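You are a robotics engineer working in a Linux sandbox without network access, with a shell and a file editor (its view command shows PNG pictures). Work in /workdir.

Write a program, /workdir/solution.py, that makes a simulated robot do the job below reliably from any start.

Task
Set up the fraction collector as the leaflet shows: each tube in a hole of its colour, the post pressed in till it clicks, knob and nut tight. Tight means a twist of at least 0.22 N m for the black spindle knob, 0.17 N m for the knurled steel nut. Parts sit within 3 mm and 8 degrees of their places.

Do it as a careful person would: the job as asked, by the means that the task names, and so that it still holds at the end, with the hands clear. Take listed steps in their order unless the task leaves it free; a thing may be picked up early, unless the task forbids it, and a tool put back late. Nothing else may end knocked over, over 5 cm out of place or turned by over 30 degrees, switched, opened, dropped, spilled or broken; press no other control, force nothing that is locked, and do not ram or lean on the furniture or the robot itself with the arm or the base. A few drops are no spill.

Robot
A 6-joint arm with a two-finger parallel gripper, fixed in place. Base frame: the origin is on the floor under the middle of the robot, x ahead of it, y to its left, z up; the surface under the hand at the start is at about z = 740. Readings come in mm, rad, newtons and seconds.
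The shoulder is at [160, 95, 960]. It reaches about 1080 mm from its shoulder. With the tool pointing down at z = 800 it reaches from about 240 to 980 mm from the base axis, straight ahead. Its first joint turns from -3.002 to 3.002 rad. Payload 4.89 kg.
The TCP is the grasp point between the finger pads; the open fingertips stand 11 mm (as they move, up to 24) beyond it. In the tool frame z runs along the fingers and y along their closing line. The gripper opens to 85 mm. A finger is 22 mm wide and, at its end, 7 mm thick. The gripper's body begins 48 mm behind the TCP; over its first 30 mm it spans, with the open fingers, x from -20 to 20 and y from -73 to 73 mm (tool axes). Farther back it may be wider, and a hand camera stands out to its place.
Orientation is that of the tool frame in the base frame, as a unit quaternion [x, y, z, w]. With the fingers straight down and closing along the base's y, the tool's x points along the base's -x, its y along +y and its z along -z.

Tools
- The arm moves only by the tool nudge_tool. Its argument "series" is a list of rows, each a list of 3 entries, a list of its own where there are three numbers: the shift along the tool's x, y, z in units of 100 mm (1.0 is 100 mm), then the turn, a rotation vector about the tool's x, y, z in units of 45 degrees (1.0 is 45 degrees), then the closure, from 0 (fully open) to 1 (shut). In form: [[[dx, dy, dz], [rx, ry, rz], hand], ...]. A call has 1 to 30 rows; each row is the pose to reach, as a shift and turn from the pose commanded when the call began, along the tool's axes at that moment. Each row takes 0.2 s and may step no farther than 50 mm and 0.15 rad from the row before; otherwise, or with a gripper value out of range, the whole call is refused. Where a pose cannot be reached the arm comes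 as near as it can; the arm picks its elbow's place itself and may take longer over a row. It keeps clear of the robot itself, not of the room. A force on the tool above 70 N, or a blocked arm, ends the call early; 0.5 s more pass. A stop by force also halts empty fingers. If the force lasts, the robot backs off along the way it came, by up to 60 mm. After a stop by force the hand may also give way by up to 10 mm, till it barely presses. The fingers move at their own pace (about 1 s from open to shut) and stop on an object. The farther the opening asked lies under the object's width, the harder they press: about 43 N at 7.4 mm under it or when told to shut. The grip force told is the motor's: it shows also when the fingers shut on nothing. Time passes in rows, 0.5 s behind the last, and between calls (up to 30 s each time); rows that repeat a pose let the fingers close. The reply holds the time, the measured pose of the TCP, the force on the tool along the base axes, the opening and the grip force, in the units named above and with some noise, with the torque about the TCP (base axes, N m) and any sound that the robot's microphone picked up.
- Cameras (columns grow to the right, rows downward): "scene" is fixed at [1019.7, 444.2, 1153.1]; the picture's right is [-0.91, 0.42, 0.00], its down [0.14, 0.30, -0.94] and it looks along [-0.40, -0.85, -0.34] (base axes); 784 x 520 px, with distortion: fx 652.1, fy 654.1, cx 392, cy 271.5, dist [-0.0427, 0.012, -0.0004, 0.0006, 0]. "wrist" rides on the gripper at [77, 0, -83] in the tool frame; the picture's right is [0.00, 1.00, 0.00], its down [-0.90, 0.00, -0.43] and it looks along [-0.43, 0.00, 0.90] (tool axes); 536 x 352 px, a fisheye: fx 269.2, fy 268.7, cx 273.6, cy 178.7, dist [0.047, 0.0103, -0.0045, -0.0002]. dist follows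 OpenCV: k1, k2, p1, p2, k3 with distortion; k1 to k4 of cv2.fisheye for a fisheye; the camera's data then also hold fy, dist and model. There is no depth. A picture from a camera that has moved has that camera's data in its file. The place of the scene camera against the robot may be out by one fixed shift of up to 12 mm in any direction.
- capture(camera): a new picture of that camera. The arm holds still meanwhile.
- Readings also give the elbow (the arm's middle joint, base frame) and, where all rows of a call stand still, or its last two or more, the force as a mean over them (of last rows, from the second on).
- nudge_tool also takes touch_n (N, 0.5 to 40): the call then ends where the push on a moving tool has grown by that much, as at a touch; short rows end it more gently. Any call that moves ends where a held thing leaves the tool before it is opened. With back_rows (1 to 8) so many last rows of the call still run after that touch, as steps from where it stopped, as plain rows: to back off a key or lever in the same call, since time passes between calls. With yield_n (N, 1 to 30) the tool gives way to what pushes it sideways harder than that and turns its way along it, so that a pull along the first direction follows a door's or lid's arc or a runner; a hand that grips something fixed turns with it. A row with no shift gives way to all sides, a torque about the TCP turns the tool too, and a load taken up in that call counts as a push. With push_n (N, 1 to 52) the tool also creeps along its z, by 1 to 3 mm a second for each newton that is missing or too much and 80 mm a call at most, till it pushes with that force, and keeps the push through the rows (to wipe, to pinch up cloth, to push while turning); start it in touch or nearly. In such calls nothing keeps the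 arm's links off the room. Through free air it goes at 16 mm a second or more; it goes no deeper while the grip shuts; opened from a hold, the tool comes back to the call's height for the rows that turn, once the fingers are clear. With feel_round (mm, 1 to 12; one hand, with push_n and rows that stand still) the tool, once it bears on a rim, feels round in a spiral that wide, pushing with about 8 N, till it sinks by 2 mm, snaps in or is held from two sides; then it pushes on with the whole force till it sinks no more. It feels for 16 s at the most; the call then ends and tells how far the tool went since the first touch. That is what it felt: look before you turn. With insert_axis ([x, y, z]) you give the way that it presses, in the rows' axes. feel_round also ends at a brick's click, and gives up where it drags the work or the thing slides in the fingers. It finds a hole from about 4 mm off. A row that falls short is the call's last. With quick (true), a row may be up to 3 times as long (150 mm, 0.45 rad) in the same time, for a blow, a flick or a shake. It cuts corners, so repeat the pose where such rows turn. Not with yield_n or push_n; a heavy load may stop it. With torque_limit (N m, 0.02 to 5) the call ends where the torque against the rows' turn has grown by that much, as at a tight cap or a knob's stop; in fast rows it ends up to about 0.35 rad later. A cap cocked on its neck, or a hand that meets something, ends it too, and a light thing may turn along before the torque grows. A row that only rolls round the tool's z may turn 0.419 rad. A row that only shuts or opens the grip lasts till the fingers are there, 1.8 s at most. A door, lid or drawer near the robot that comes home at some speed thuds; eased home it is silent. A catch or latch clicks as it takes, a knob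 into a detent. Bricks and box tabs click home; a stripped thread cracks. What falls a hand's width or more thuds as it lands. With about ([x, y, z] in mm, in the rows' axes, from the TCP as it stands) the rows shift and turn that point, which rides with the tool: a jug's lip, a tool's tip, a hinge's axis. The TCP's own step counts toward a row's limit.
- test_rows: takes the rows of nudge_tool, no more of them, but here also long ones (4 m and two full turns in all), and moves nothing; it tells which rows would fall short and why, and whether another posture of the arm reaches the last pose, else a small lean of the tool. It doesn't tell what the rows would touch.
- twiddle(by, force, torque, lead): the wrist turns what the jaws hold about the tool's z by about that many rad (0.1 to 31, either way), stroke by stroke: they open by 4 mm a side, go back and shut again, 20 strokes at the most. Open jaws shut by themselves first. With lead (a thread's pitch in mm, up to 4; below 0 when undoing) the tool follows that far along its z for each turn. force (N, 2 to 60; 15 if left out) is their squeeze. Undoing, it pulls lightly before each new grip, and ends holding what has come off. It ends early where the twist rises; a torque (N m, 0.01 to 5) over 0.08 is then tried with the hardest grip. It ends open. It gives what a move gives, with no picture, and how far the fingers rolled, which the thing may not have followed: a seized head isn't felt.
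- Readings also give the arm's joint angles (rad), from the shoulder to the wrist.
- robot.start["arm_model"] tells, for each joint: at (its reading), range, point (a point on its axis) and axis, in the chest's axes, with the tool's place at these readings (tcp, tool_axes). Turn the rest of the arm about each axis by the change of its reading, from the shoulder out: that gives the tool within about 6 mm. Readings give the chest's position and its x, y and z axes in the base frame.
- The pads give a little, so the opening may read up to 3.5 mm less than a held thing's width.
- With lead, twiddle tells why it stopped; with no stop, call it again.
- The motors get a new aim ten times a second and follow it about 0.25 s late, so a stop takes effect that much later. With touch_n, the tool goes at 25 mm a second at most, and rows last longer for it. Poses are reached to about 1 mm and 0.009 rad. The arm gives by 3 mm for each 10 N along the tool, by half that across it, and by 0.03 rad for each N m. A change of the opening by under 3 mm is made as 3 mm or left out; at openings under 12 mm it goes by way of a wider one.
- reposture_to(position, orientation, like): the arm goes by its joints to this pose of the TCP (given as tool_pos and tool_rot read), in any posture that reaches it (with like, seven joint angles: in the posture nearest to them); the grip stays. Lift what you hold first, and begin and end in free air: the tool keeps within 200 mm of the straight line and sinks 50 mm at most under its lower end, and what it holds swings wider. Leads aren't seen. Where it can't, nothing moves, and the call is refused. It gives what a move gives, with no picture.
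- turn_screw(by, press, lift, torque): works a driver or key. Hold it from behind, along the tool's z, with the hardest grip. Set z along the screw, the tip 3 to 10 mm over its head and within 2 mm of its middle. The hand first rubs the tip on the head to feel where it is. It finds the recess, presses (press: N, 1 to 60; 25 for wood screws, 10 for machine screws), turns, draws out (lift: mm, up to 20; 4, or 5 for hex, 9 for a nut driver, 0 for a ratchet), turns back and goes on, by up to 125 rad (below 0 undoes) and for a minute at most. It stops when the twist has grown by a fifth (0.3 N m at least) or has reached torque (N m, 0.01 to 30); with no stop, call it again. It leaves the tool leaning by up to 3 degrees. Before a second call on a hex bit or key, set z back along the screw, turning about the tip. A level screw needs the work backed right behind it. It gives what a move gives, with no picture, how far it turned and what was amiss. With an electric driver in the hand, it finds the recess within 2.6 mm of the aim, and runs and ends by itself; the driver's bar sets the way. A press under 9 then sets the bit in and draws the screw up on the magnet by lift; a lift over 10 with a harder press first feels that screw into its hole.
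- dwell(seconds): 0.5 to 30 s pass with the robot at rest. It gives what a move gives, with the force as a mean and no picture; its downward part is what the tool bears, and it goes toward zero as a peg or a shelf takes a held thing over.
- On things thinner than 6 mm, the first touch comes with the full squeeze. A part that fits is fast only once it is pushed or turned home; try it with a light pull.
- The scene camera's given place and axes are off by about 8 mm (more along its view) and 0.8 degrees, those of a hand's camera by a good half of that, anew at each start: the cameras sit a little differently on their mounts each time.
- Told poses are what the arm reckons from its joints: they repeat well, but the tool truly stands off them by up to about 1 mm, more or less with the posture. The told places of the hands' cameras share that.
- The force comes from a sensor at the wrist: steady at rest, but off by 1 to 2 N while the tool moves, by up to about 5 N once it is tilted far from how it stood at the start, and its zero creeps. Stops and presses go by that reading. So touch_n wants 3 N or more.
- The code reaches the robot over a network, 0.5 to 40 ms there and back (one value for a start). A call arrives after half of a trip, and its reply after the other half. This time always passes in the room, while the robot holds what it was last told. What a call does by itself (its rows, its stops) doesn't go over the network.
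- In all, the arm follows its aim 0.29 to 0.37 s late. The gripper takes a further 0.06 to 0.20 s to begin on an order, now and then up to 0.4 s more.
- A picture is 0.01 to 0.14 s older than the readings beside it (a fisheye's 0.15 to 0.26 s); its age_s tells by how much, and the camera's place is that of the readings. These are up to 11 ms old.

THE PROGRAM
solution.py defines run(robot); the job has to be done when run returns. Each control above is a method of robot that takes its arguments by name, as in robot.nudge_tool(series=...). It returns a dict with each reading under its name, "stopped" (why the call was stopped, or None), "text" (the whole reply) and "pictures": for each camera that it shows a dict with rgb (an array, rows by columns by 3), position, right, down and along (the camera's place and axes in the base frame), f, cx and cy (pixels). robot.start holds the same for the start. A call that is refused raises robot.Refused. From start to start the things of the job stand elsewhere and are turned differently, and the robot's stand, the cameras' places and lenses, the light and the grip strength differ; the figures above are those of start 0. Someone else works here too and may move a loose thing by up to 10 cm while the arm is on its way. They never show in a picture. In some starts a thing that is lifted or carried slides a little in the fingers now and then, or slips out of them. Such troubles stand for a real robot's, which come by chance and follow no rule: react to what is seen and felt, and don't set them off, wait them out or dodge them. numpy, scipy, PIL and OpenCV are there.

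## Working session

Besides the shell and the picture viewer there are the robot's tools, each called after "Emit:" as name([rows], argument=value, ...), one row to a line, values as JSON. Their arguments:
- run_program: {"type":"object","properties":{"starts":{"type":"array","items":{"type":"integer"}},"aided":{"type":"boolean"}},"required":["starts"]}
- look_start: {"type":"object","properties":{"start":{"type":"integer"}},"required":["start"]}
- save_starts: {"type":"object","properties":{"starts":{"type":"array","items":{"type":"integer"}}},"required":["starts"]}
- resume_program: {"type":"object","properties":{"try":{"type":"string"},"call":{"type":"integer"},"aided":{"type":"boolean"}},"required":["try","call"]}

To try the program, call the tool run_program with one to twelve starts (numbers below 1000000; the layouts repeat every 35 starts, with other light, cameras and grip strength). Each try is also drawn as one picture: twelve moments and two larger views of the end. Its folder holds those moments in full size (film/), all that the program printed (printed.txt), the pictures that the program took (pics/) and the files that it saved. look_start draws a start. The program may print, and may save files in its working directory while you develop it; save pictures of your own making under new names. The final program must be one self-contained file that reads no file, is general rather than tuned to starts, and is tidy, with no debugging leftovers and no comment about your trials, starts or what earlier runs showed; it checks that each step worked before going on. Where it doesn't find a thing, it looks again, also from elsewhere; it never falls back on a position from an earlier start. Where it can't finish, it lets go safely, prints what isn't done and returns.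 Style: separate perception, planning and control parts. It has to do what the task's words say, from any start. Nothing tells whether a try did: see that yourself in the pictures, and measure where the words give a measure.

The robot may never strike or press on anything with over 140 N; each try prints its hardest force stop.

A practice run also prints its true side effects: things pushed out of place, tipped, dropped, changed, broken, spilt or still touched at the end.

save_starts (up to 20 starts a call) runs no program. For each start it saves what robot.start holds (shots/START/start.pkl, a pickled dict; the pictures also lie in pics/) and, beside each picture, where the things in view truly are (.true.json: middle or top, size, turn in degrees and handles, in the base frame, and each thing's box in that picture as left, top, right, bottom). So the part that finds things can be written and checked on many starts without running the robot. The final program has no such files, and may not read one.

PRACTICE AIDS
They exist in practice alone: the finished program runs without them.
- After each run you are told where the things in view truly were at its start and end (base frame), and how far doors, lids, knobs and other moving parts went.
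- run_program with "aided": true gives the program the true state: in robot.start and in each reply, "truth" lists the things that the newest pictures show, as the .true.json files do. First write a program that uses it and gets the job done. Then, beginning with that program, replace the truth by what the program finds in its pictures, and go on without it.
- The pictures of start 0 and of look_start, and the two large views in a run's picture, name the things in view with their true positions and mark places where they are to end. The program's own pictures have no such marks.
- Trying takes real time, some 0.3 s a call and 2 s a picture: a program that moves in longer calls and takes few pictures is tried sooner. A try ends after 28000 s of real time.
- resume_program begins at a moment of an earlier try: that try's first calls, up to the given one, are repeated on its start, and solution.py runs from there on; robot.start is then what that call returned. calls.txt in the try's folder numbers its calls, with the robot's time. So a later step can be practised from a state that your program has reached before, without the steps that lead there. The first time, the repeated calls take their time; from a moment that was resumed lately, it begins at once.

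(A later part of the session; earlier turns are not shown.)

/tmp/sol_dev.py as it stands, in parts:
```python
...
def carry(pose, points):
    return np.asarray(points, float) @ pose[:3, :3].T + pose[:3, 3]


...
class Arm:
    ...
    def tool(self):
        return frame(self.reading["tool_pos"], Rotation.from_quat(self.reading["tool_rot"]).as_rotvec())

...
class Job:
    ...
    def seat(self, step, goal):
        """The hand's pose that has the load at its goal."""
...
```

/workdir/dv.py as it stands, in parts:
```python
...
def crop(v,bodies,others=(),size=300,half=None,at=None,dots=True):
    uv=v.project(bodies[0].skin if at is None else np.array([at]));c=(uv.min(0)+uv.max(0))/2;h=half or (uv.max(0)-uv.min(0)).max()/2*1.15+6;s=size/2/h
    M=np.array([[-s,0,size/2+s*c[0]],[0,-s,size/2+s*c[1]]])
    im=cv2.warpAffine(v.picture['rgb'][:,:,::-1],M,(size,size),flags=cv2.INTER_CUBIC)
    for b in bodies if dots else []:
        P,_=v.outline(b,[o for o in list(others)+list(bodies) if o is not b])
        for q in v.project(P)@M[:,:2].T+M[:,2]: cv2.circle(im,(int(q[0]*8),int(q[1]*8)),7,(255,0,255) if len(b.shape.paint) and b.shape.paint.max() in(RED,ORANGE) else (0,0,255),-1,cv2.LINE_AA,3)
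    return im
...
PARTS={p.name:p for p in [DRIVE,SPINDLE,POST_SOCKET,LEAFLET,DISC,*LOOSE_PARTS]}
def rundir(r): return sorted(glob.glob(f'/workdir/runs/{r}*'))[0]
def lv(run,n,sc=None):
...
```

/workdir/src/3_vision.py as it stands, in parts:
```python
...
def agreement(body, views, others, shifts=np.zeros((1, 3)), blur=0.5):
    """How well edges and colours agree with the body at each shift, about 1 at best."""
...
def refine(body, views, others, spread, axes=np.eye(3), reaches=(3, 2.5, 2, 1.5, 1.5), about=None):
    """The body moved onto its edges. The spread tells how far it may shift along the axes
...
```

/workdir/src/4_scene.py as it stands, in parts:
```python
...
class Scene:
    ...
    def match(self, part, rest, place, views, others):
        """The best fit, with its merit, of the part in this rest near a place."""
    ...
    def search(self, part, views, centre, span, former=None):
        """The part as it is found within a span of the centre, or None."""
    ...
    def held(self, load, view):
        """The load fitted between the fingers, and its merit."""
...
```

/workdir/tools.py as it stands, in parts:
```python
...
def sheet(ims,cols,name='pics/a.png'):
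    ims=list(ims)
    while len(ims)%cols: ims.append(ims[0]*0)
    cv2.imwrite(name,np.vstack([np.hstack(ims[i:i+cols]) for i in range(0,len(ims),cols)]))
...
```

```bash
cd /workdir && cat lg.sh sv.py tools.py lay.py t4.py; ./lg.sh 018_start3 "STEP drip arm" "STEP nut" | head -70
```

```text
#!/bin/bash
# lg.sh run from to  (line regex)
sed -n "/$2/,/$3/p" runs/$1/log.txt | sed -E "s/ Tz-?0.0[0-9]//; s/: the force on the tool changed.*/ TOUCH/; s/the tool went since the first touch/went/; s/stopped in row [0-9]+: it sank and bears.*/SANK/; s/\{'touch_n': ([0-9.]+)\}/T\1/; s/\{'push_n': ([0-9.]+), 'feel_round': [0-9.]+\}/FEEL/; s/\{'by.*\}/TW/; s/ +/ /g; s/ t[0-9]+ / /" | cut -c1-${W:-200}
# sv.py run n n n : held crops with and without overlay
from dv import *
ims=[]
for n in map(int,sys.argv[2:]):
    v,sc=lv(sys.argv[1],n)
    if v.held: ims+=[crop(v,[v.held],size=250,dots=False),crop(v,[v.held],size=250)]
    else:
        at=carry(v.tool,(0,0,50));ims+=[crop(v,sc.bodies,size=250,half=90,at=at,dots=False),crop(v,sc.bodies,size=250,half=90,at=at)]
sheet(ims,4)
import numpy as np,cv2,pickle,glob,os,json
def sheet(ims,cols,name='pics/a.png'):
    ims=list(ims)
    while len(ims)%cols: ims.append(ims[0]*0)
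    cv2.imwrite(name,np.vstack([np.hstack(ims[i:i+cols]) for i in range(0,len(ims),cols)]))
def pk(run,n): return pickle.load(open(f'runs/{run}/{n}.pkl','rb'))
def names(run,pat='*'): return sorted(os.path.basename(f)[:-4] for f in glob.glob(f'runs/{run}/{pat}.pkl'))
import json,pickle,numpy as np
def truth(s):
    T={}
    for c in ['scene','wrist']:
        for t in json.load(open(f'shots/{s}/pics/000_{c}.true.json'))['things']:
            T[(t['name'],tuple(t['centre']))]=t
    return [T[k] for k in sorted(T)]
if __name__=='__main__':
  import cv2
  ims=[]
  for s in range(35):
    d=pickle.load(open(f'shots/{s}/start.pkl','rb'))
    T=truth(s)
    dr=[t for t in T if 'drive' in t['name']][0]
    po=[t for t in T if 'post' in t['name']][0]
    odd=[(t['name'],t['centre'],t['tilt'],t['foot_top_z']) for t in T if t['tilt'] or (t['foot_top_z'][0]!=740 and 'post' not in t['name'])]
    print(s,dr['centre'],dr['yaw'],dr['size'],'post',po['yaw'],po['foot_top_z'],'maxr',int(max(np.hypot(*t['centre'][:2]) for t in T)),'minr',int(min(np.hypot(*t['centre'][:2]) for t in T)),''.join(t['name'][0] for t in T if 'collection' in t['name']),odd)
from dv import *
KEY={'drive':'drive','turntable':'turntable','tube disc':'disc','knob':'knob','nut':'nut','post':'post','drip arm':'arm','drop counter':'counter','drip cup':'cup'}
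def err(b,s):
    k=KEY.get(b.part.name,b.part.name.split()[0]+' coll');c=[np.array(t['centre']) for t in truth(s) if k in t['name']]
    return min(np.linalg.norm(x[:2]-b.middle[:2]) for x in c) if c else -1
for s in map(int,sys.argv[1:]):
    sc=Scene();cam=sc.camera;r=f'013_start{s}';A=[mkview(pk(r,n),cam) for n in names(r,'a*')];B=[mkview(pk(r,n),cam) for n in names(r,'b[1-7]')]
    cam.cast=np.median([v.colour_cast() for v in A],0)
    dr=[t for t in truth(s) if 'drive' in t['name']][0];c=np.array(dr['centre'])+[40,40,0];t=time.time();V=A+B;out=[]
    def find(part,V,c,span=560):
        b=sc.search(part,V,c,span);nm=part.name.split()[0 if 'tube' in part.name[3:] else -1]
        if b is None: out.append(nm+' NONE');return None
        ot=sc.around(b);out.append('%s %d e%.0f%s'%(nm,100*merit(b,showing(b,V,ot)[:6],ot)[0],err(b,s),'' if lean_of(b.pose)<.1 else '@%d'%np.degrees(lean_of(b.pose))));return b
    dv=sc.replace(None,find(DRIVE,A,c));d=find(DISC,V,dv.middle,600)
    sc.replace(None,calibrate(cam,d,740,V,[dv],(5,4,3,2,1.5)))
    dv=sc.replace(dv,sc.confirm(dv,showing(dv,V,[])[5::-1],span=12)[1])
    m,L=sc.find_leaflet(B,np.arctan2(c[1],c[0]-60));sc.replace(None,L);sc.map=TableMap(dv.middle,V,740)
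    for part in LOOSE_PARTS: sc.replace(None,find(part,V,carry(L.pose,(0,-170,0))))
    print(s,'leaflet %.2f'%m,'; '.join(out),round(time.time()-t),flush=True)
== STEP drip arm call 283
 grasp drip arm(88.4,529.6,-1.4 y-138.6) 89.2,530.3,25.6 h41 t0.0 o38 None slack 6.0 0.0s
 .284 n16 238.1,507.4,67.2 h45 t0.3 F[ 0.5 -0.3 0.3] w38.1/0
 view 79 238.1,507.4,67.2 h45 t0.3
 .286 n15 89.6,531.0,56.0 h41 t-0.4 F[ 0.1 -0.5 0.3] w38.1/0
 view 80 89.6,531.0,56.0 h41 t-0.4
 confirm [79, 80] 0.45 drip arm(89.0,529.4,-1.2 y-137.1) d [ 0.6 -0.3 0.2]
 grasp drip arm(89.0,529.4,-1.2 y-137.1) 89.7,530.1,25.9 h43 t0.0 o38 None slack 6.3 0.0s
 .288 n3 89.5,530.3,56.3 h43 t0.1 F[ 0.3 -0.9 0.5] w38.1/0
 .289 T5 n10 89.5,530.2,25.8 h43 t0.1 F[ 0.1 -0.8 0.7] w38.1/0
 .290 n3 89.5,530.2,25.8 h43 t0.1 F[ 0.1 -0.9 0.7] w28.2/23
 .291 n3 89.5,530.2,25.8 h43 t0.1 F[ 0.1 -0.9 0.7] w37.1/0
!! TROUBLE the fingers did not close on the drip arm
 grasp drip arm(89.0,529.4,-1.2 y-137.1) 89.7,530.1,25.9 h43 t0.0 o38 None slack 6.3 0.0s
 .292 n16 237.7,509.8,66.4 h45 t0.2 F[ 0.3 -0.5 0.3] w37.1/0
 view 81 237.7,509.8,66.4 h45 t0.2
 .294 n15 89.9,529.9,55.8 h43 t-0.1 F[ 0.3 -0.4 0.4] w37.1/0
 view 82 89.9,529.9,55.8 h43 t-0.1
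 confirm [81, 82] 0.48 drip arm(89.4,529.6,-0.8 y-136.8) d [0.4 0.2 0.4]
 grasp drip arm(89.4,529.6,-0.8 y-136.8) 90.2,530.3,26.3 h43 t0.0 o38 None slack 6.7 0.0s
 .296 n3 90.0,530.0,55.9 h43 t-0.1 F[ 0.1 -0.8 0.8] w37.1/0
 .297 T5 n10 89.8,530.1,26.7 h43 t-0.1 F[ 0.3 -0.7 0.7] w37.1/0
 .298 n3 89.7,530.2,26.7 h44 t-0.1 F[ 0.3 -0.7 0.7] w28.2/24
 .299 n3 89.7,530.2,26.7 h44 t-0.1 F[ 0.3 -0.7 0.7] w37.1/0
!! TROUBLE the fingers did not close on the drip arm
 grasp drip arm(89.4,529.6,-0.8 y-136.8) 90.2,530.3,26.3 h43 t0.0 o38 None slack 6.7 0.0s
 .300 n16 238.6,509.0,67.3 h45 t0.1 F[ 0.4 -0.5 0.4] w37.1/0
 view 83 238.6,509.0,67.3 h45 t0.1
 .302 n15 89.9,530.8,55.8 h43 t-0.0 F[ 0.1 -0.2 0.4] w37.1/0
 view 84 89.9,530.8,55.8 h43 t-0.0
 confirm [83, 84] 0.48 drip arm(88.2,530.0,-1.0 y-138.6) d [-1.3 0.4 -0.2]
 grasp drip arm(88.2,530.0,-1.0 y-138.6) 88.9,530.7,26.1 h41 t0.0 o38 None slack 6.5 0.0s
 .304 n3 88.8,530.9,55.9 h41 t-0.1 F[ 0.1 -0.8 1.1] w37.1/0
 .305 T5 n10 89.4,530.6,26.4 h41 t-0.1 F[ 0.1 -0.8 1. ] w37.1/0
 .306 n3 89.4,530.6,26.5 h41 t-0.1 F[ 0.1 -0.9 1.1] w28.2/24
 .307 n3 89.4,530.6,26.5 h41 t-0.1 F[ 0.1 -0.9 1. ] w37.1/0
!! TROUBLE the fingers did not close on the drip arm
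 grasp drip arm(88.2,530.0,-1.0 y-138.6) 88.9,530.7,26.1 h41 t0.0 o38 None slack 6.5 0.0s
 .308 n16 237.3,509.6,67.6 h45 t0.3 F[ 0.4 -0.4 0.8] w37.1/0
 view 85 237.3,509.6,67.6 h45 t0.3
 .310 n15 89.0,530.9,56.4 h41 t-0.1 F[ 0.5 -0.5 0.5] w37.1/0
 view 86 89.0,530.9,56.4 h41 t-0.1
 confirm [85, 86] 0.44 drip arm(88.4,530.1,-1.1 y-137.8) d [ 0.2 0.1 -0.2]
 search drip arm drip arm(135.6,570.6,-1.9 y40.1) 0.88 0s
 confirm [86] 0.88 drip arm(135.8,570.7,-2.1 y40.1) d [ 0.1 0.1 -0.2]
 grasp drip arm(135.6,570.6,-1.9 y40.1) 134.8,569.9,28.2 h40 t0.0 o38 None slack 8.6 0.0s
 .312 n15 238.1,509.7,66.2 h44 t0.1 F[ 0.3 -0.3 0.5] w37.1/0
 view 87 238.1,509.7,66.2 h44 t0.1
 .314 n14 135.2,569.6,57.9 h40 t-0.2 F[ 0.4 -0.6 0.5] w37.1/0
 view 88 135.2,569.6,57.9 h40 t-0.2
 confirm [87, 88] 0.86 drip arm(134.8,570.4,-0.2 y40.3) d [-0.8 -0.2 1.6]
 grasp drip arm(134.8,570.4,-0.2 y40.3) 134.1,569.7,26.8 h40 t0.0 o38 None slack 7.2 0.0s
 .316 n3 134.4,570.7,56.9 h40 t-0.2 F[-0.1 -1.1 0.7] w37.1/0
 .317 n3 134.1,569.5,57.0 h40 t0.1 F[ 0.1 -1.1 0.8] w37.1/0
 .318 T5 n10 134.1,569.7,26.8 h40 t0.2 F[ 0.3 -0.8 0.8] w37.1/0
 .319 n3 134.1,569.7,26.9 h40 t0.3 F[ 0.2 -0.9 1.1] w25.0/18
 .320 n6 133.9,568.9,76.8 h40 t0.3 F[-0.1 -0.9 0.2] w25.0/18
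 .321 n19 463.0,504.7,208.0 h-45 t-0.2 F[ 0.2 -0.9 -0.1] w25.0/18
 held 0.79 d [0.7 0.4 0. ] a0.7
 view 89 463.0,504.7,208.0 h-45 t-0.2
 .323 n11 626.9,666.7,209.3 h-45 t-0.3 F[ 0.3 -0.5 -0.1] w25.0/18
 held 0.81 d [-0. 0.1 0. ] a0.1
 view 90 626.9,666.7,209.3 h-45 t-0.3
 .325 n6 502.6,630.6,205.6 h-46 t0.5 F[ 0.2 -0.7 0.2] w25.0/18
 held 0.81 d [0.5 0. 0. ] a0.2
 view 91 502.6,630.6,205.6 h-46 t0.5
 confirm [89, 90] 0.57 post(503.1,630.3,49.0 y-47.9) d [ 0.3 -0.4 -0.4]
 insert seat 502.9,629.8,170.2 h-46 t0.3
 .327 n3 502.3,630.0,197.5 h-46 t0.5 F[-0. -0.8 0.1] w25.0/18
 .328 T5 n13 502.4,630.1,170.7 h-46 t0.5 F[ 0.6 -0.9 1.1] w25.0/18 stopped in row 12 TOUCH
```

```bash
cd /workdir && ./lg.sh 018_start26 "STEP drop counter" "search drop counter None" | head -70
```

```text
== STEP drop counter call 351
 grasp drop counter(70.8,833.8,23.7 y180.0 l180) 60.4,823.6,25.7 h44 t36.0 o41 -1.5707963267948966 slack 3.9 1.5s
 .352 n24 72.6,849.6,140.9 h89 t34.1 F[-1. -0.1 -1.8] w40.7/0
 view 89 72.6,849.6,140.9 h89 t34.1
 .354 n17 59.5,823.6,64.4 h44 t35.9 F[-1.6 0.3 -1.1] w40.7/0
 view 90 59.5,823.6,64.4 h44 t35.9
 confirm [89, 90] 0.57 drop counter(70.3,834.2,24.7 y-180.0 l180) d [-0.5 0.3 1.1]
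 confirm [89, 90] 0.12 drop counter(70.5,829.6,-2.1 y0.0) d [-0.3 -4.2 -0.8]
 grasp drop counter(70.3,834.2,24.7 y-180.0 l180) 59.9,824.0,26.8 h44 t36.0 o41 -1.5707963267948966 slack 5.0 1.3s
 .356 n3 60.8,824.1,65.3 h44 t35.9 F[-1.8 0. -1. ] Tz-0.10 w40.7/0
 .357 n3 59.6,824.4,65.4 h44 t36.1 F[-1.5 0.1 -0.9] Tz-0.10 w40.7/0
 .358 T5 n12 59.7,823.5,26.9 h44 t36.1 F[-1.5 0.3 -0.4] Tz-0.10 w40.7/0
 .359 n3 59.7,823.5,26.9 h44 t36.1 F[-1.4 0.2 -0.2] w28.1/24
 .360 n6 59.5,823.5,76.9 h44 t36.1 F[-1.5 -0.2 -1.4] Tz-0.10 w28.1/24
 set_down -1.5707963267948966
 .361 n30 26.7,746.4,240.2 h122 t-28.6 F[-1.2 -1.4 0.2] w28.1/24
 .362 n16 14.8,715.8,73.7 h153 t-54.1 F[-1.7 0. 0.1] w28.1/25
 held 0.61 d [-0.5 -0.2 0. ] a0.0
 view 91 14.8,715.8,73.7 h153 t-54.1
 .364 n4 15.8,714.4,49.8 h153 t-54.0 F[-1.6 -0.1 0.7] Tz0.11 w28.1/24
 .365 T3.5 n15 15.7,714.4,28.9 h153 t-54.0 F[-1.3 0. 1.5] w28.1/24 stopped in row 14 TOUCH
 .366 n3 15.7,714.4,28.9 h153 t-54.0 F[-1.5 -0.1 1. ] w40.0/0
 .367 n6 15.5,714.3,88.6 h153 t-54.0 F[-1.5 -0.5 0.6] Tz0.10 w40.0/0
 grasp drop counter(17.5,713.8,13.4 y-117.6 l90) 46.2,698.8,26.4 h-28 t-48.0 o41 None slack 5.6 0.4s
 .368 n30 2.4,602.0,239.9 h-1 t-25.1 F[-0.9 -0.7 -1.2] w40.0/0
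 .369 n15 0.7,567.1,55.2 h-48 t-15.6 F[-1.4 -0.1 -1.4] w40.0/0
 view 92 0.7,567.1,55.2 h-48 t-15.6
 .371 n15 47.0,698.4,66.5 h-28 t-47.9 F[-0.3 -0.5 -2.3] Tz-0.10 w40.0/0
 view 93 47.0,698.4,66.5 h-28 t-47.9
 confirm [92, 93] 0.63 drop counter(16.8,711.0,14.3 y-118.2 l90) d [-0.7 -2.8 0.8]
 grasp drop counter(16.8,711.0,14.3 y-118.2 l90) 45.3,695.6,27.1 h-28 t-48.0 o41 None slack 5.6 0.2s
 .373 n3 45.4,695.4,67.6 h-28 t-48.4 F[ 0.1 -1.1 -2.8] w40.0/0
 .374 T5 n13 45.4,696.0,26.6 h-28 t-48.4 F[-0.2 -1. -1.8] Tz-0.12 w40.0/0
 .375 n3 45.4,695.9,26.7 h-29 t-48.3 F[-0.1 -1. -2. ] w27.1/24
 .376 n6 45.6,695.8,76.7 h-28 t-48.4 F[ 0. -1.3 -3. ] Tz-0.12 w27.1/24
 .377 n23 487.8,500.2,260.7 h-30 t18.0 F[-1.1 -0.7 -0.1] w27.1/24
 .378 n4 489.7,503.0,259.2 h-30 t18.1 F[-1.5 -0.7 -0.2] w27.1/24
 held 0.74 d [-3.7 -0.1 8.4] a7.8
 view 94 489.7,503.0,259.2 h-30 t18.1
 .380 n9 438.5,540.5,202.6 h-22 t49.6 F[-1.3 -0.3 0.7] Tz0.12 w27.1/24
 held 0.60 d [-4.8 -1. 9. ] a0.9
 view 95 438.5,540.5,202.6 h-22 t49.6
 confirm [95, 94] 0.72 drip arm(503.6,488.1,144.4 y-45.7) d [-0. -0.1 0.1]
 insert seat 433.0,509.2,179.9 h38 t50.6
 .382 n10 433.1,508.9,195.5 h38 t50.5 F[-1.6 1.1 -1. ] Tz-0.21 w27.1/24
 .383 T5 n9 432.8,508.8,186.8 h37 t50.8 F[-1. 0.3 0.3] Tz-0.12 w27.1/24 stopped in row 6 TOUCH
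 .384 FEEL n5 431.9,503.5,174.5 h38 t51.4 F[-2.9 -0.4 6. ] Tz-0.16 w27.1/25 went: [-0.7, -5.2, -11.8] SANK
 .385 n3 431.8,503.4,174.6 h38 t51.4 F[-1.1 1. 0.5] Tz-0.19 w27.1/24
 .386 n3 431.8,503.4,174.6 h38 t51.4 F[-1.2 0.8 -0.6] Tz-0.16 w35.6/0
 .387 n5 432.1,503.6,210.1 h38 t51.4 F[-1.3 0.9 -1.3] Tz-0.20 w35.6/0
 view 96 432.1,503.6,210.1 h38 t51.4
 confirm [96] 0.04 drop counter(463.3,532.4,146.5 y-45.2) d [1. 1.9 1. ]
 .389 n10 508.3,557.5,288.6 h33 t18.3 F[-1.6 -0. -0.6] w35.2/0
 view 97 508.3,557.5,288.6 h33 t18.3
 confirm [96, 97] 0.08 drop counter(460.5,527.4,144.7 y-45.2) d [-1.8 -3.1 -0.7]
!! TROUBLE the drop counter is not seen in its place
 grasp drop counter(462.3,530.5,145.4 y-45.2) 462.3,530.5,185.8 h53 t0.0 o41 None slack 7.0 0.6s
 .391 n9 531.7,619.4,237.3 h52 t-16.2 F[ 0.5 -0.7 -1.1] w41.2/0
 view 98 531.7,619.4,237.3 h52 t-16.2
 .393 n7 462.8,530.5,215.9 h53 t-0.1 F[-0.7 -0.8 -0.4] w41.2/0
 view 99 462.8,530.5,215.9 h53 t-0.1
 confirm [98, 99] 0.06 drop counter(460.1,524.7,145.5 y-45.2) d [-2.2 -5.8 0. ]
 confirm [98, 99] 0.11 drop counter(465.1,533.9,169.8 y-134.8 l180) d [ 2.8 3.4 -0.7]
 search drop counter None 0s
```

```bash
cd /workdir && export OMP_NUM_THREADS=1 && python -c "
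from dv import *
ims=[]
for n in (93,94,95,96):
    v,sc=lv('018_start26',n)
    at=carry(v.tool,(0,0,20))
    ims.append(crop(v,[v.held] if v.held else sc.bodies,size=380,half=75,at=at))
sheet(ims,2)"; sed -n '/STEP drop counter/,/STEP drip cup/p' runs/018_start26/log.txt | grep -n "heard\|thud" | head; cat runs/018_start26/printed.txt | head
```

```text
Trying again: the drop counter is not seen in its place.
Trying again: the drop counter was not found.
Trying again: the drop counter was not found.
Trying again: the drop counter was not found.
Trying again: the drop counter was not found.
Stopped: the drop counter could not be fitted.
Not done: drop counter, drip cup
```

View /workdir/pics/a.png

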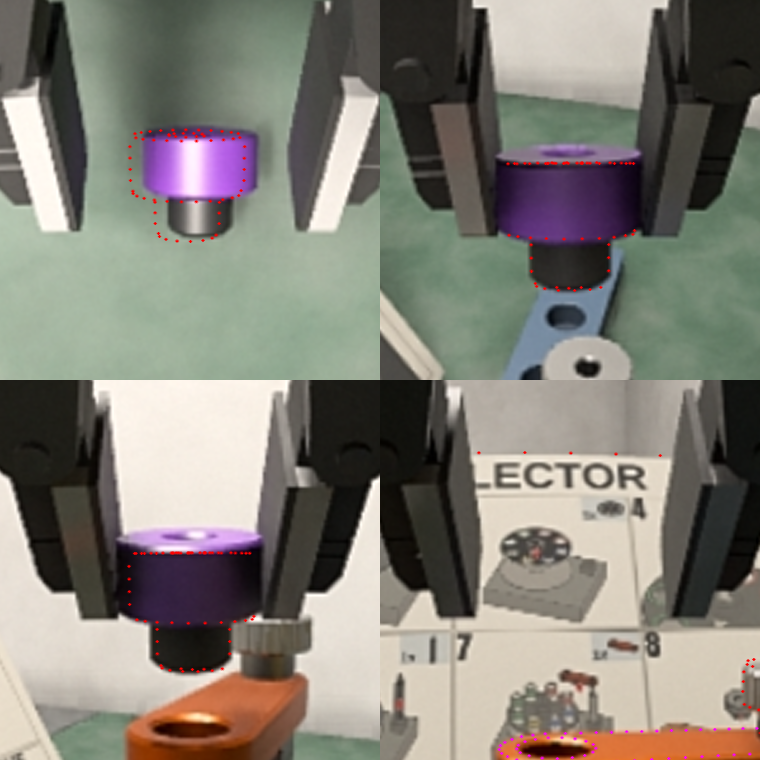

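```bash
cd /workdir && export OMP_NUM_THREADS=1 && cat t11.py; cat > t12.py <<'E'
from dv import *
ims=[]
for run,n in (('018_start26',94),('018_start26',95),('018_start18',94),('018_start18',95)):
    v,sc=lv(run,n)
    d=pickle.load(open(f'{rundir(run)}/v094.pkl','rb'))
    load=v.held.at(v.tool@d['hold0']);axes, grip = v.tool[:3, :3], carry(load.pose, load.part.grip)
    fit = refine(load, [v], [], (2, 1, 0.15, 0.002, 0.003,0.002), axes, (4, 3, 2, 1.5, 1.5), grip)
    print(run,n,agreement(load,[v],[]),agreement(fit,[v],[]),agreement(v.held,[v],[]),(fit.origin-load.origin)@axes)
    at=carry(v.tool,(0,0,20))
    ims+=[crop(v,[b],size=330,half=50,at=at) for b in (load,fit,v.held)]
sheet(ims,3)
E
python t12.py
```

```text
from dv import *
def both(load,view):
    axes, grip = view.tool[:3, :3], carry(load.pose, load.part.grip)
    spread = (2, 1, 0.15, 0.002, 0.003, 0.03 if load.part in (DISC, ARM) else 0.002)
    fit = refine(load, [view], [], spread, axes, (4, 3, 2, 1.5, 1.5), grip)
    poses = [turned(load.pose, pitch * axes[:, 1], grip) for pitch in rad((0, -5, 5, -11, 11, -18, 18))]
    slid = [refine(load.at(pose), [view], [], (2, 1, 2, 0.002, 0.08, spread[5]), axes, about=grip) for pose in scan(load, poses, [view], [], 12, 1.0, axes.T[[0, 2]])[:2]]
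    return merit(fit,[view],[])[0],best_of((merit(b,[view],[])[0],b) for b in slid),fit
for r in sys.argv[1:]:
  out=[];st=[]
  for f in sorted(glob.glob(rundir(r)+'/v*.pkl')):
    d=pickle.load(open(f,'rb'))
    if not d['part']: continue
    n=int(f[-7:-4]);v,sc=lv(r,n);b=v.held.at(v.tool@d['hold0']);s,(m,sl),fit=both(b,v);st.append(s)
    if m-s>.03: out.append('%d %s %.2f/%.2f d%.1f a%.0f'%(n,d['part'][:8],s,m,np.linalg.norm(carry(sl.pose,b.part.grip)-carry(fit.pose,b.part.grip)),np.degrees(angle_between(sl.pose,fit.pose))))
  print(r,len(st),'min %.2f'%min(st),'; '.join(out))
018_start26 94 (array([0.55]), array([0.714])) (array([0.611]), array([0.8])) (array([0.8]), array([0.936])) [0.462 0.155 0.022]
018_start26 95 (array([0.358]), array([0.643])) (array([0.415]), array([0.81])) (array([0.664]), array([1.])) [1.012 0.07  0.018]Traceback (most recent call last):
  File "/workdir/t12.py", line 6, in <module>
    load=v.held.at(v.tool@d['hold0']);axes, grip = v.tool[:3, :3], carry(load.pose, load.part.grip)
         ^^^^^^^^^
AttributeError: 'NoneType' object has no attribute 'at'
```

View /workdir/pics/a.png

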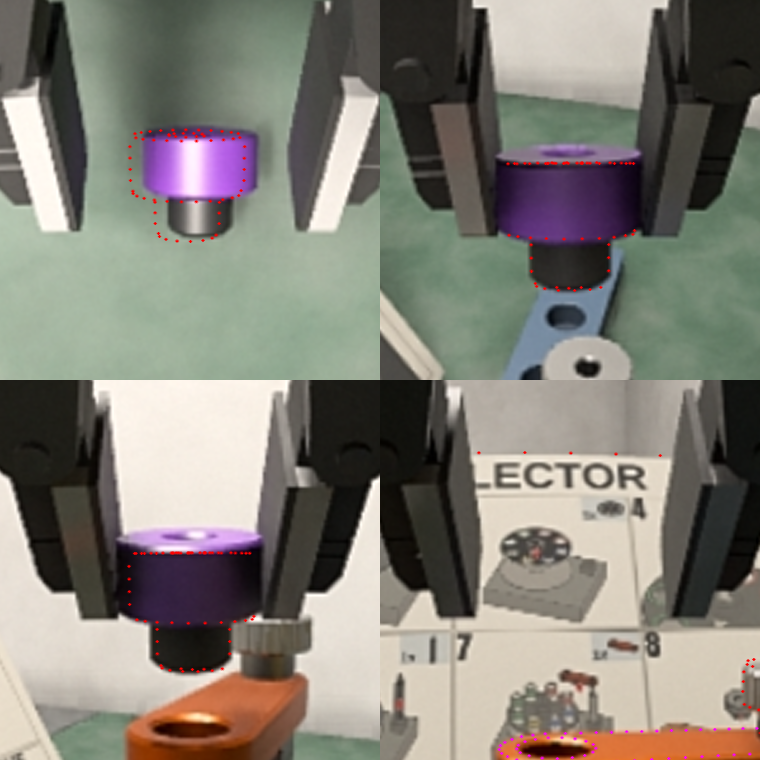

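```bash
cd /workdir && export OMP_NUM_THREADS=1 && grep -n "held\|STEP\|heard" runs/018_start9/log.txt | cut -c1-100 | awk '{printf "%s | ", $0} END {print ""}' | sed -E 's/[0-9]+: ?//g; s/ +/ /g' | cut -c1-3000; python -c "
from dv import *
ims=[]
for n in (26,27,28,36,37,52,58,76,77):
    v,sc=lv('018_start9',n)
    at=carry(v.tool,(0,0,20))
    ims.append(crop(v,[v.held] if v.held else sc.bodies,size=330,half=110,at=at))
sheet(ims,3)"
```

```text
== STEP turntable call 30 | held 0.67 d [-0.9 1.6 0.7] a0.9 | held 0.69 d [ 0.3 -0.1 -0. ] a0.0 | held 0.75 d [-0.3 0.1 0. ] a0.0 | .49 t128 {'push_n': 9, 'feel_round': 3} n5 800.2,160.1,98.0 h12 t-1.1 F[-0.3 0.5 1.6] Tz0.01 | == STEP tube disc call 55 | held 0.82 d [-0.3 0.1 -0.4] a0.1 | held 0.84 d [-0.6 -0.7 -0.4] a0.1 | held 0.77 d [1.1 0.4 5.1] a0.6 | .72 t175 {'push_n': 9, 'feel_round': 3} n5 799.4,161.8,129.0 h-85 t0.4 F[-1.3 1.6 5.9] Tz0.0 | == STEP knob call 76 | held 0.73 d [0.9 1.8 0. ] a0.0 | held 0.74 d [0.2 0.2 0. ] a0.0 | == STEP yellow tube call 108 | held 0.48 d [0.3 1.5 0. ] a0.0 | held 0.59 d [-2. 0.4 0.1] a3.3 | .124 t460 {'push_n': 9, 'feel_round': 3} n5 798.2,218.8,132.4 h-28 t24.7 F[2. 1.2 5.1] Tz-0.0 | == STEP blue tube call 128 | held 0.50 d [0.9 1.5 0. ] a0.0 | held 0.54 d [-0.1 -0. -0. ] a0.0 | .143 t504 {'push_n': 9, 'feel_round': 3} n5 761.5,201.4,132.8 h0 t0.5 F[-0.9 0.2 6.5] Tz0.00 | == STEP blue tube call 147 | held 0.48 d [1.8 1.6 0.3] a0.1 | held 0.74 d [-0.4 0.3 -0. ] a0.0 | .162 t545 {'push_n': 9, 'feel_round': 3} n5 742.6,161.2,132.7 h88 t11.1 F[-0.6 -0.3 4.8] Tz0. | == STEP red tube call 168 | held 0.72 d [ 2.2 -0.2 0. ] a0.1 | held 0.66 d [-0. 1.3 0. ] a0.0 | == STEP red tube call 189 | held 0.59 d [1. 1.4 0. ] a0.0 | held 0.64 d [-2.2 0.5 -0. ] a0.0 | == STEP green tube call 208 | held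 0.61 d [-0.1 1.1 0. ] a0.0 | held 0.58 d [-0.4 0.9 -0. ] a0.0 | == STEP green tube call 227 | held 0.59 d [-0.1 1.4 -0. ] a0.0 | held 0.53 d [-0.8 0.7 -0. ] a0.0 | == STEP green tube call 245 | held 0.65 d [0.1 1.2 0. ] a0.0 | held 0.63 d [ 0.1 -0.2 0. ] a0.0 | == STEP post call 265 | held 0.24 d [-20.4 0.1 3.2] a6.6 | held 0.63 d [1.6 1.6 0. ] a0.0 | .280 t782 {'push_n': 9, 'feel_round': 3} n5 698.5,122.0,142.0 h-2 t0.3 F[-0.7 0.5 5.7] Tz0.0 | .285 t788 n3 698.6,122.3,140.9 h-2 t0.5 F[-0.8 0.7 15. ] Tz0.01 w13.9/30 heard: snap | == STEP drip arm call 292 | held 0.78 d [-0. 1.3 -0. ] a0.7 | held 0.66 d [-0.1 -0.2 -0. ] a0.5 | == STEP nut call 316 | held 0.86 d [ 1. 1.1 -0. ] a0.0 | held 0.54 d [-0.2 0.6 -0. ] a0.0 | held 0.80 d [0.4 0.4 0. ] a0.0 | == STEP drop counter call 347 | held 0.78 d [ 0.1 1.9 -0. ] a0.0 | held 0.69 d [ 0.1 0.3 -0. ] a0.0 | == STEP drip cup call 365 | held 0.54 d [-0.7 0.9 0. ] a0.0 | held 0.59 d [ 0.1 0.2 -0. ] a0.0 | 
```

View /workdir/pics/a.png

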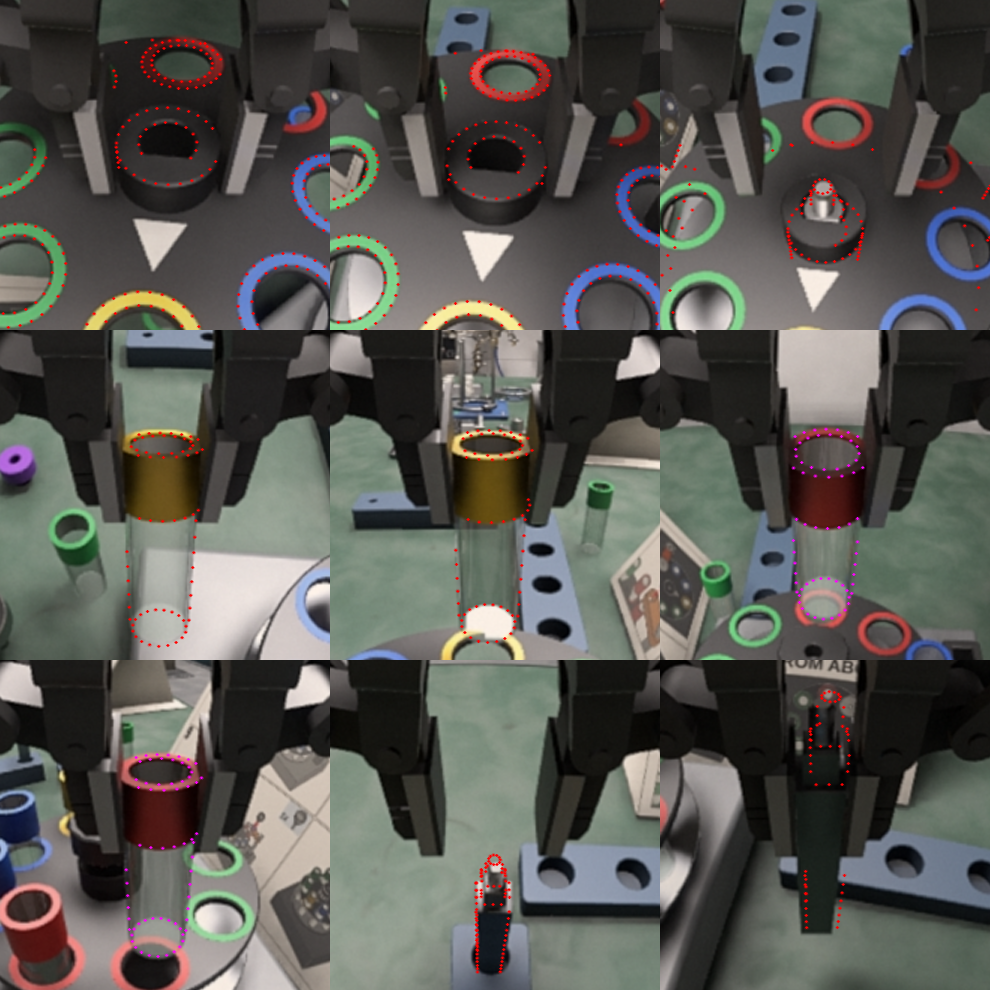

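```bash
cd /workdir && export OMP_NUM_THREADS=1 && cat > t13.py <<'E'
from dv import *
for r in sorted(glob.glob('runs/'+sys.argv[1]+'*')):
    r=r[5:];H={}
    for f in sorted(glob.glob(f'runs/{r}/v*.pkl')):
        d=pickle.load(open(f,'rb'))
        if d['part']: H.setdefault(d['part'][-6:],[]).append(carry(d['hold'],PARTS[d['part']].grip)[1])
    print(r,np.round(d['mount']*[1,1,1,1e3,1e3,1e3],1),'%.1f'%d['table'],' '.join('%s %.1f'%(k[:3],np.median(v)) for k,v in H.items()))
E
python t13.py 018; python t13.py 017
```

```text
018_start1 [-3.7 -1.6  1.3  0.5  0.8 -3.7] 738.3 nta -0.8 e d 0.7 kno -0.6 w t -0.7 e t -0.8 d t -0.9 n t -0.8 pos -0.8 ip  0.4 nut -1.0 oun -0.6 ip  -0.6
018_start18 [ 0.4  4.3 -7.6  6.3 -1.7 -2.9] 739.5 nta 0.4 e d 0.4 kno 0.4 w t 0.3 e t 0.2 d t 0.1 n t 0.4 pos 0.1 ip  -0.3 nut 0.6 oun 0.8 ip  0.2
018_start2 [ 4.6 -1.3 -2.6 -2.9  1.4  5.7] 738.6 nta -0.2 e d -1.0 kno -0.2 w t -0.1 e t -0.2 d t -0.3 n t -0.1 pos -0.8 ip  0.8 nut -0.1 oun 0.0 ip  -0.5
018_start26 [ 2.3 -2.7 -0.9  5.9 -2.3 -2.9] 739.8 nta -0.6 e d 1.0 kno -0.5 w t -0.5 e t -0.1 d t -0.5 n t -0.6 pos -0.5 ip  -0.3 nut -0.4 oun -0.2
018_start3 [ 1.6  1.3 -0.9 -3.   3.7 -3.1] 739.3 nta 0.6 e d -0.6 kno 0.5 w t 0.6 e t 0.6 d t 0.7 n t 0.5 pos 1.0 ip  0.4 nut 0.3 oun 0.8 ip  0.7
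018_start4 [ 2.9 -1.9 -2.1 -0.6 -8.6 -0.6] 739.0 nta 1.0 e d -0.6 kno 1.0 w t 1.0 e t 1.0 d t 1.0 n t 0.9 pos 1.1 ip  -0.0 nut 1.1 oun 0.8 ip  0.5
018_start5 [0. 0. 0. 0. 0. 0.] 740.0 
018_start9 [ 4.5 -2.7  1.8  8.4  5.  -7. ] 739.8 nta 1.6 e d -0.2 kno 1.8 w t 1.7 e t 1.6 d t 1.3 n t 1.3 pos 0.8 ip  1.2 nut 1.7 oun 2.0 ip  1.0
017_start18 [ 0.2  4.1 -7.7  8.2 -2.8 -2.6] 739.9 nta 0.4 e d 0.6 kno 0.1 w t 0.2 e t 0.2 d t 0.2 n t 0.1 pos 0.3 ip  -0.5 nut 0.1
017_start26 [ 2.4 -2.5 -0.9  6.3 -2.  -1.8] 740.0 nta -0.5 e d 1.2 kno -0.5 w t -0.4 e t -0.4 d t -0.6 n t -0.7 pos -0.4 ip  -0.3 nut -0.4
017_start7 [-2.3 -1.4  4.1  6.2 -2.1 -2.5] 739.7 nta -0.5 e d -0.9 kno -0.4 w t -0.2 e t -0.3 d t -0.7 n t -0.4 pos -0.7 ip  0.4 nut -0.1 oun -0.3 ip  -0.6
017_start9 [ 3.1 -1.1  2.2 -3.7  1.3 -1.2] 740.0 nta 0.9 e d -0.8 kno 1.2
```

```bash
cd /workdir && cat > t14.py <<'E'
import re,sys,glob,numpy as np
for r in sorted(glob.glob('runs/'+sys.argv[1]+'*')):
    out=[];seat=None
    L=open(r+'/log.txt').read().split('\n')
    for i,l in enumerate(L):
        if l.startswith('== STEP'): nm=l.split()[2][:3]+l.split()[3][:2]
        m=re.match(r' insert seat (\S+),(\S+),(\S+) h(\S+) t(\S+)',l)
        if m: seat=np.array(list(map(float,m.groups())))
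        if 'feel_round' in l:
            m=re.search(r' (\S+),(\S+),(\S+) h(\S+) t(\S+) F\[(.*?)\]',L[i+1]);p=np.array(list(map(float,m.groups()[:3])));F=np.array(list(map(float,m.group(6).split())))
            d=p-seat[:3]+F*[.14,.14,.3];h=np.radians(seat[3]);x=-np.array([np.cos(h),np.sin(h)]);y=np.array([-np.sin(h),np.cos(h)])
            m=re.search(r' (\S+),(\S+),(\S+) h',L[i-1])
            out.append('%s x%.1f y%.1f z%.1f @%.0f'%(nm,d[:2]@x,d[:2]@y,d[2],float(m.group(3))-seat[2]))
    print(r[5:],'; '.join(out))
E
python t14.py 018
```

```text
018_start1 tubdi x0.1 y0.8 z-0.1 @17; posca x-1.1 y-0.9 z1.8 @22; driar x1.0 y0.4 z-0.1 @9
018_start18 tubdi x0.4 y0.6 z-0.8 @16; yeltu x0.7 y0.7 z1.0 @35; gretu x3.4 y0.6 z2.1 @36; posca x0.8 y0.2 z1.5 @22; driar x-0.2 y-0.7 z0.3 @10; droco x-5.4 y0.2 z2.6 @10
018_start2 gretu x3.3 y-0.1 z0.3 @35
018_start26 tubdi x0.3 y-1.1 z-0.8 @5; posca x0.8 y-1.9 z1.1 @23; droco x4.6 y-3.6 z-5.2 @7
018_start3 tubdi x0.5 y1.5 z-0.2 @18; yeltu x1.0 y1.2 z0.3 @35; blutu x1.8 y1.2 z-0.6 @34; redtu x1.1 y0.7 z1.1 @34
018_start4 turca x-0.3 y-0.4 z-0.6 @10; gretu x-0.5 y0.2 z1.0 @35; posca x-0.9 y-0.4 z3.3 @23; posca x-0.0 y0.3 z2.4 @2; driar x-3.0 y0.3 z0.0 @9
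018_start5 
018_start9 turca x-0.2 y1.8 z-2.8 @51; tubdi x2.1 y-1.0 z-0.1 @16; yeltu x-1.6 y1.2 z1.7 @36; blutu x0.1 y-0.4 z0.1 @35; blutu x2.5 y1.3 z0.8 @38; redtu x1.7 y0.7 z0.2 @34; posca x1.1 y-0.0 z1.3 @22; driar x2.1 y-0.5 z-0.1 @8
```

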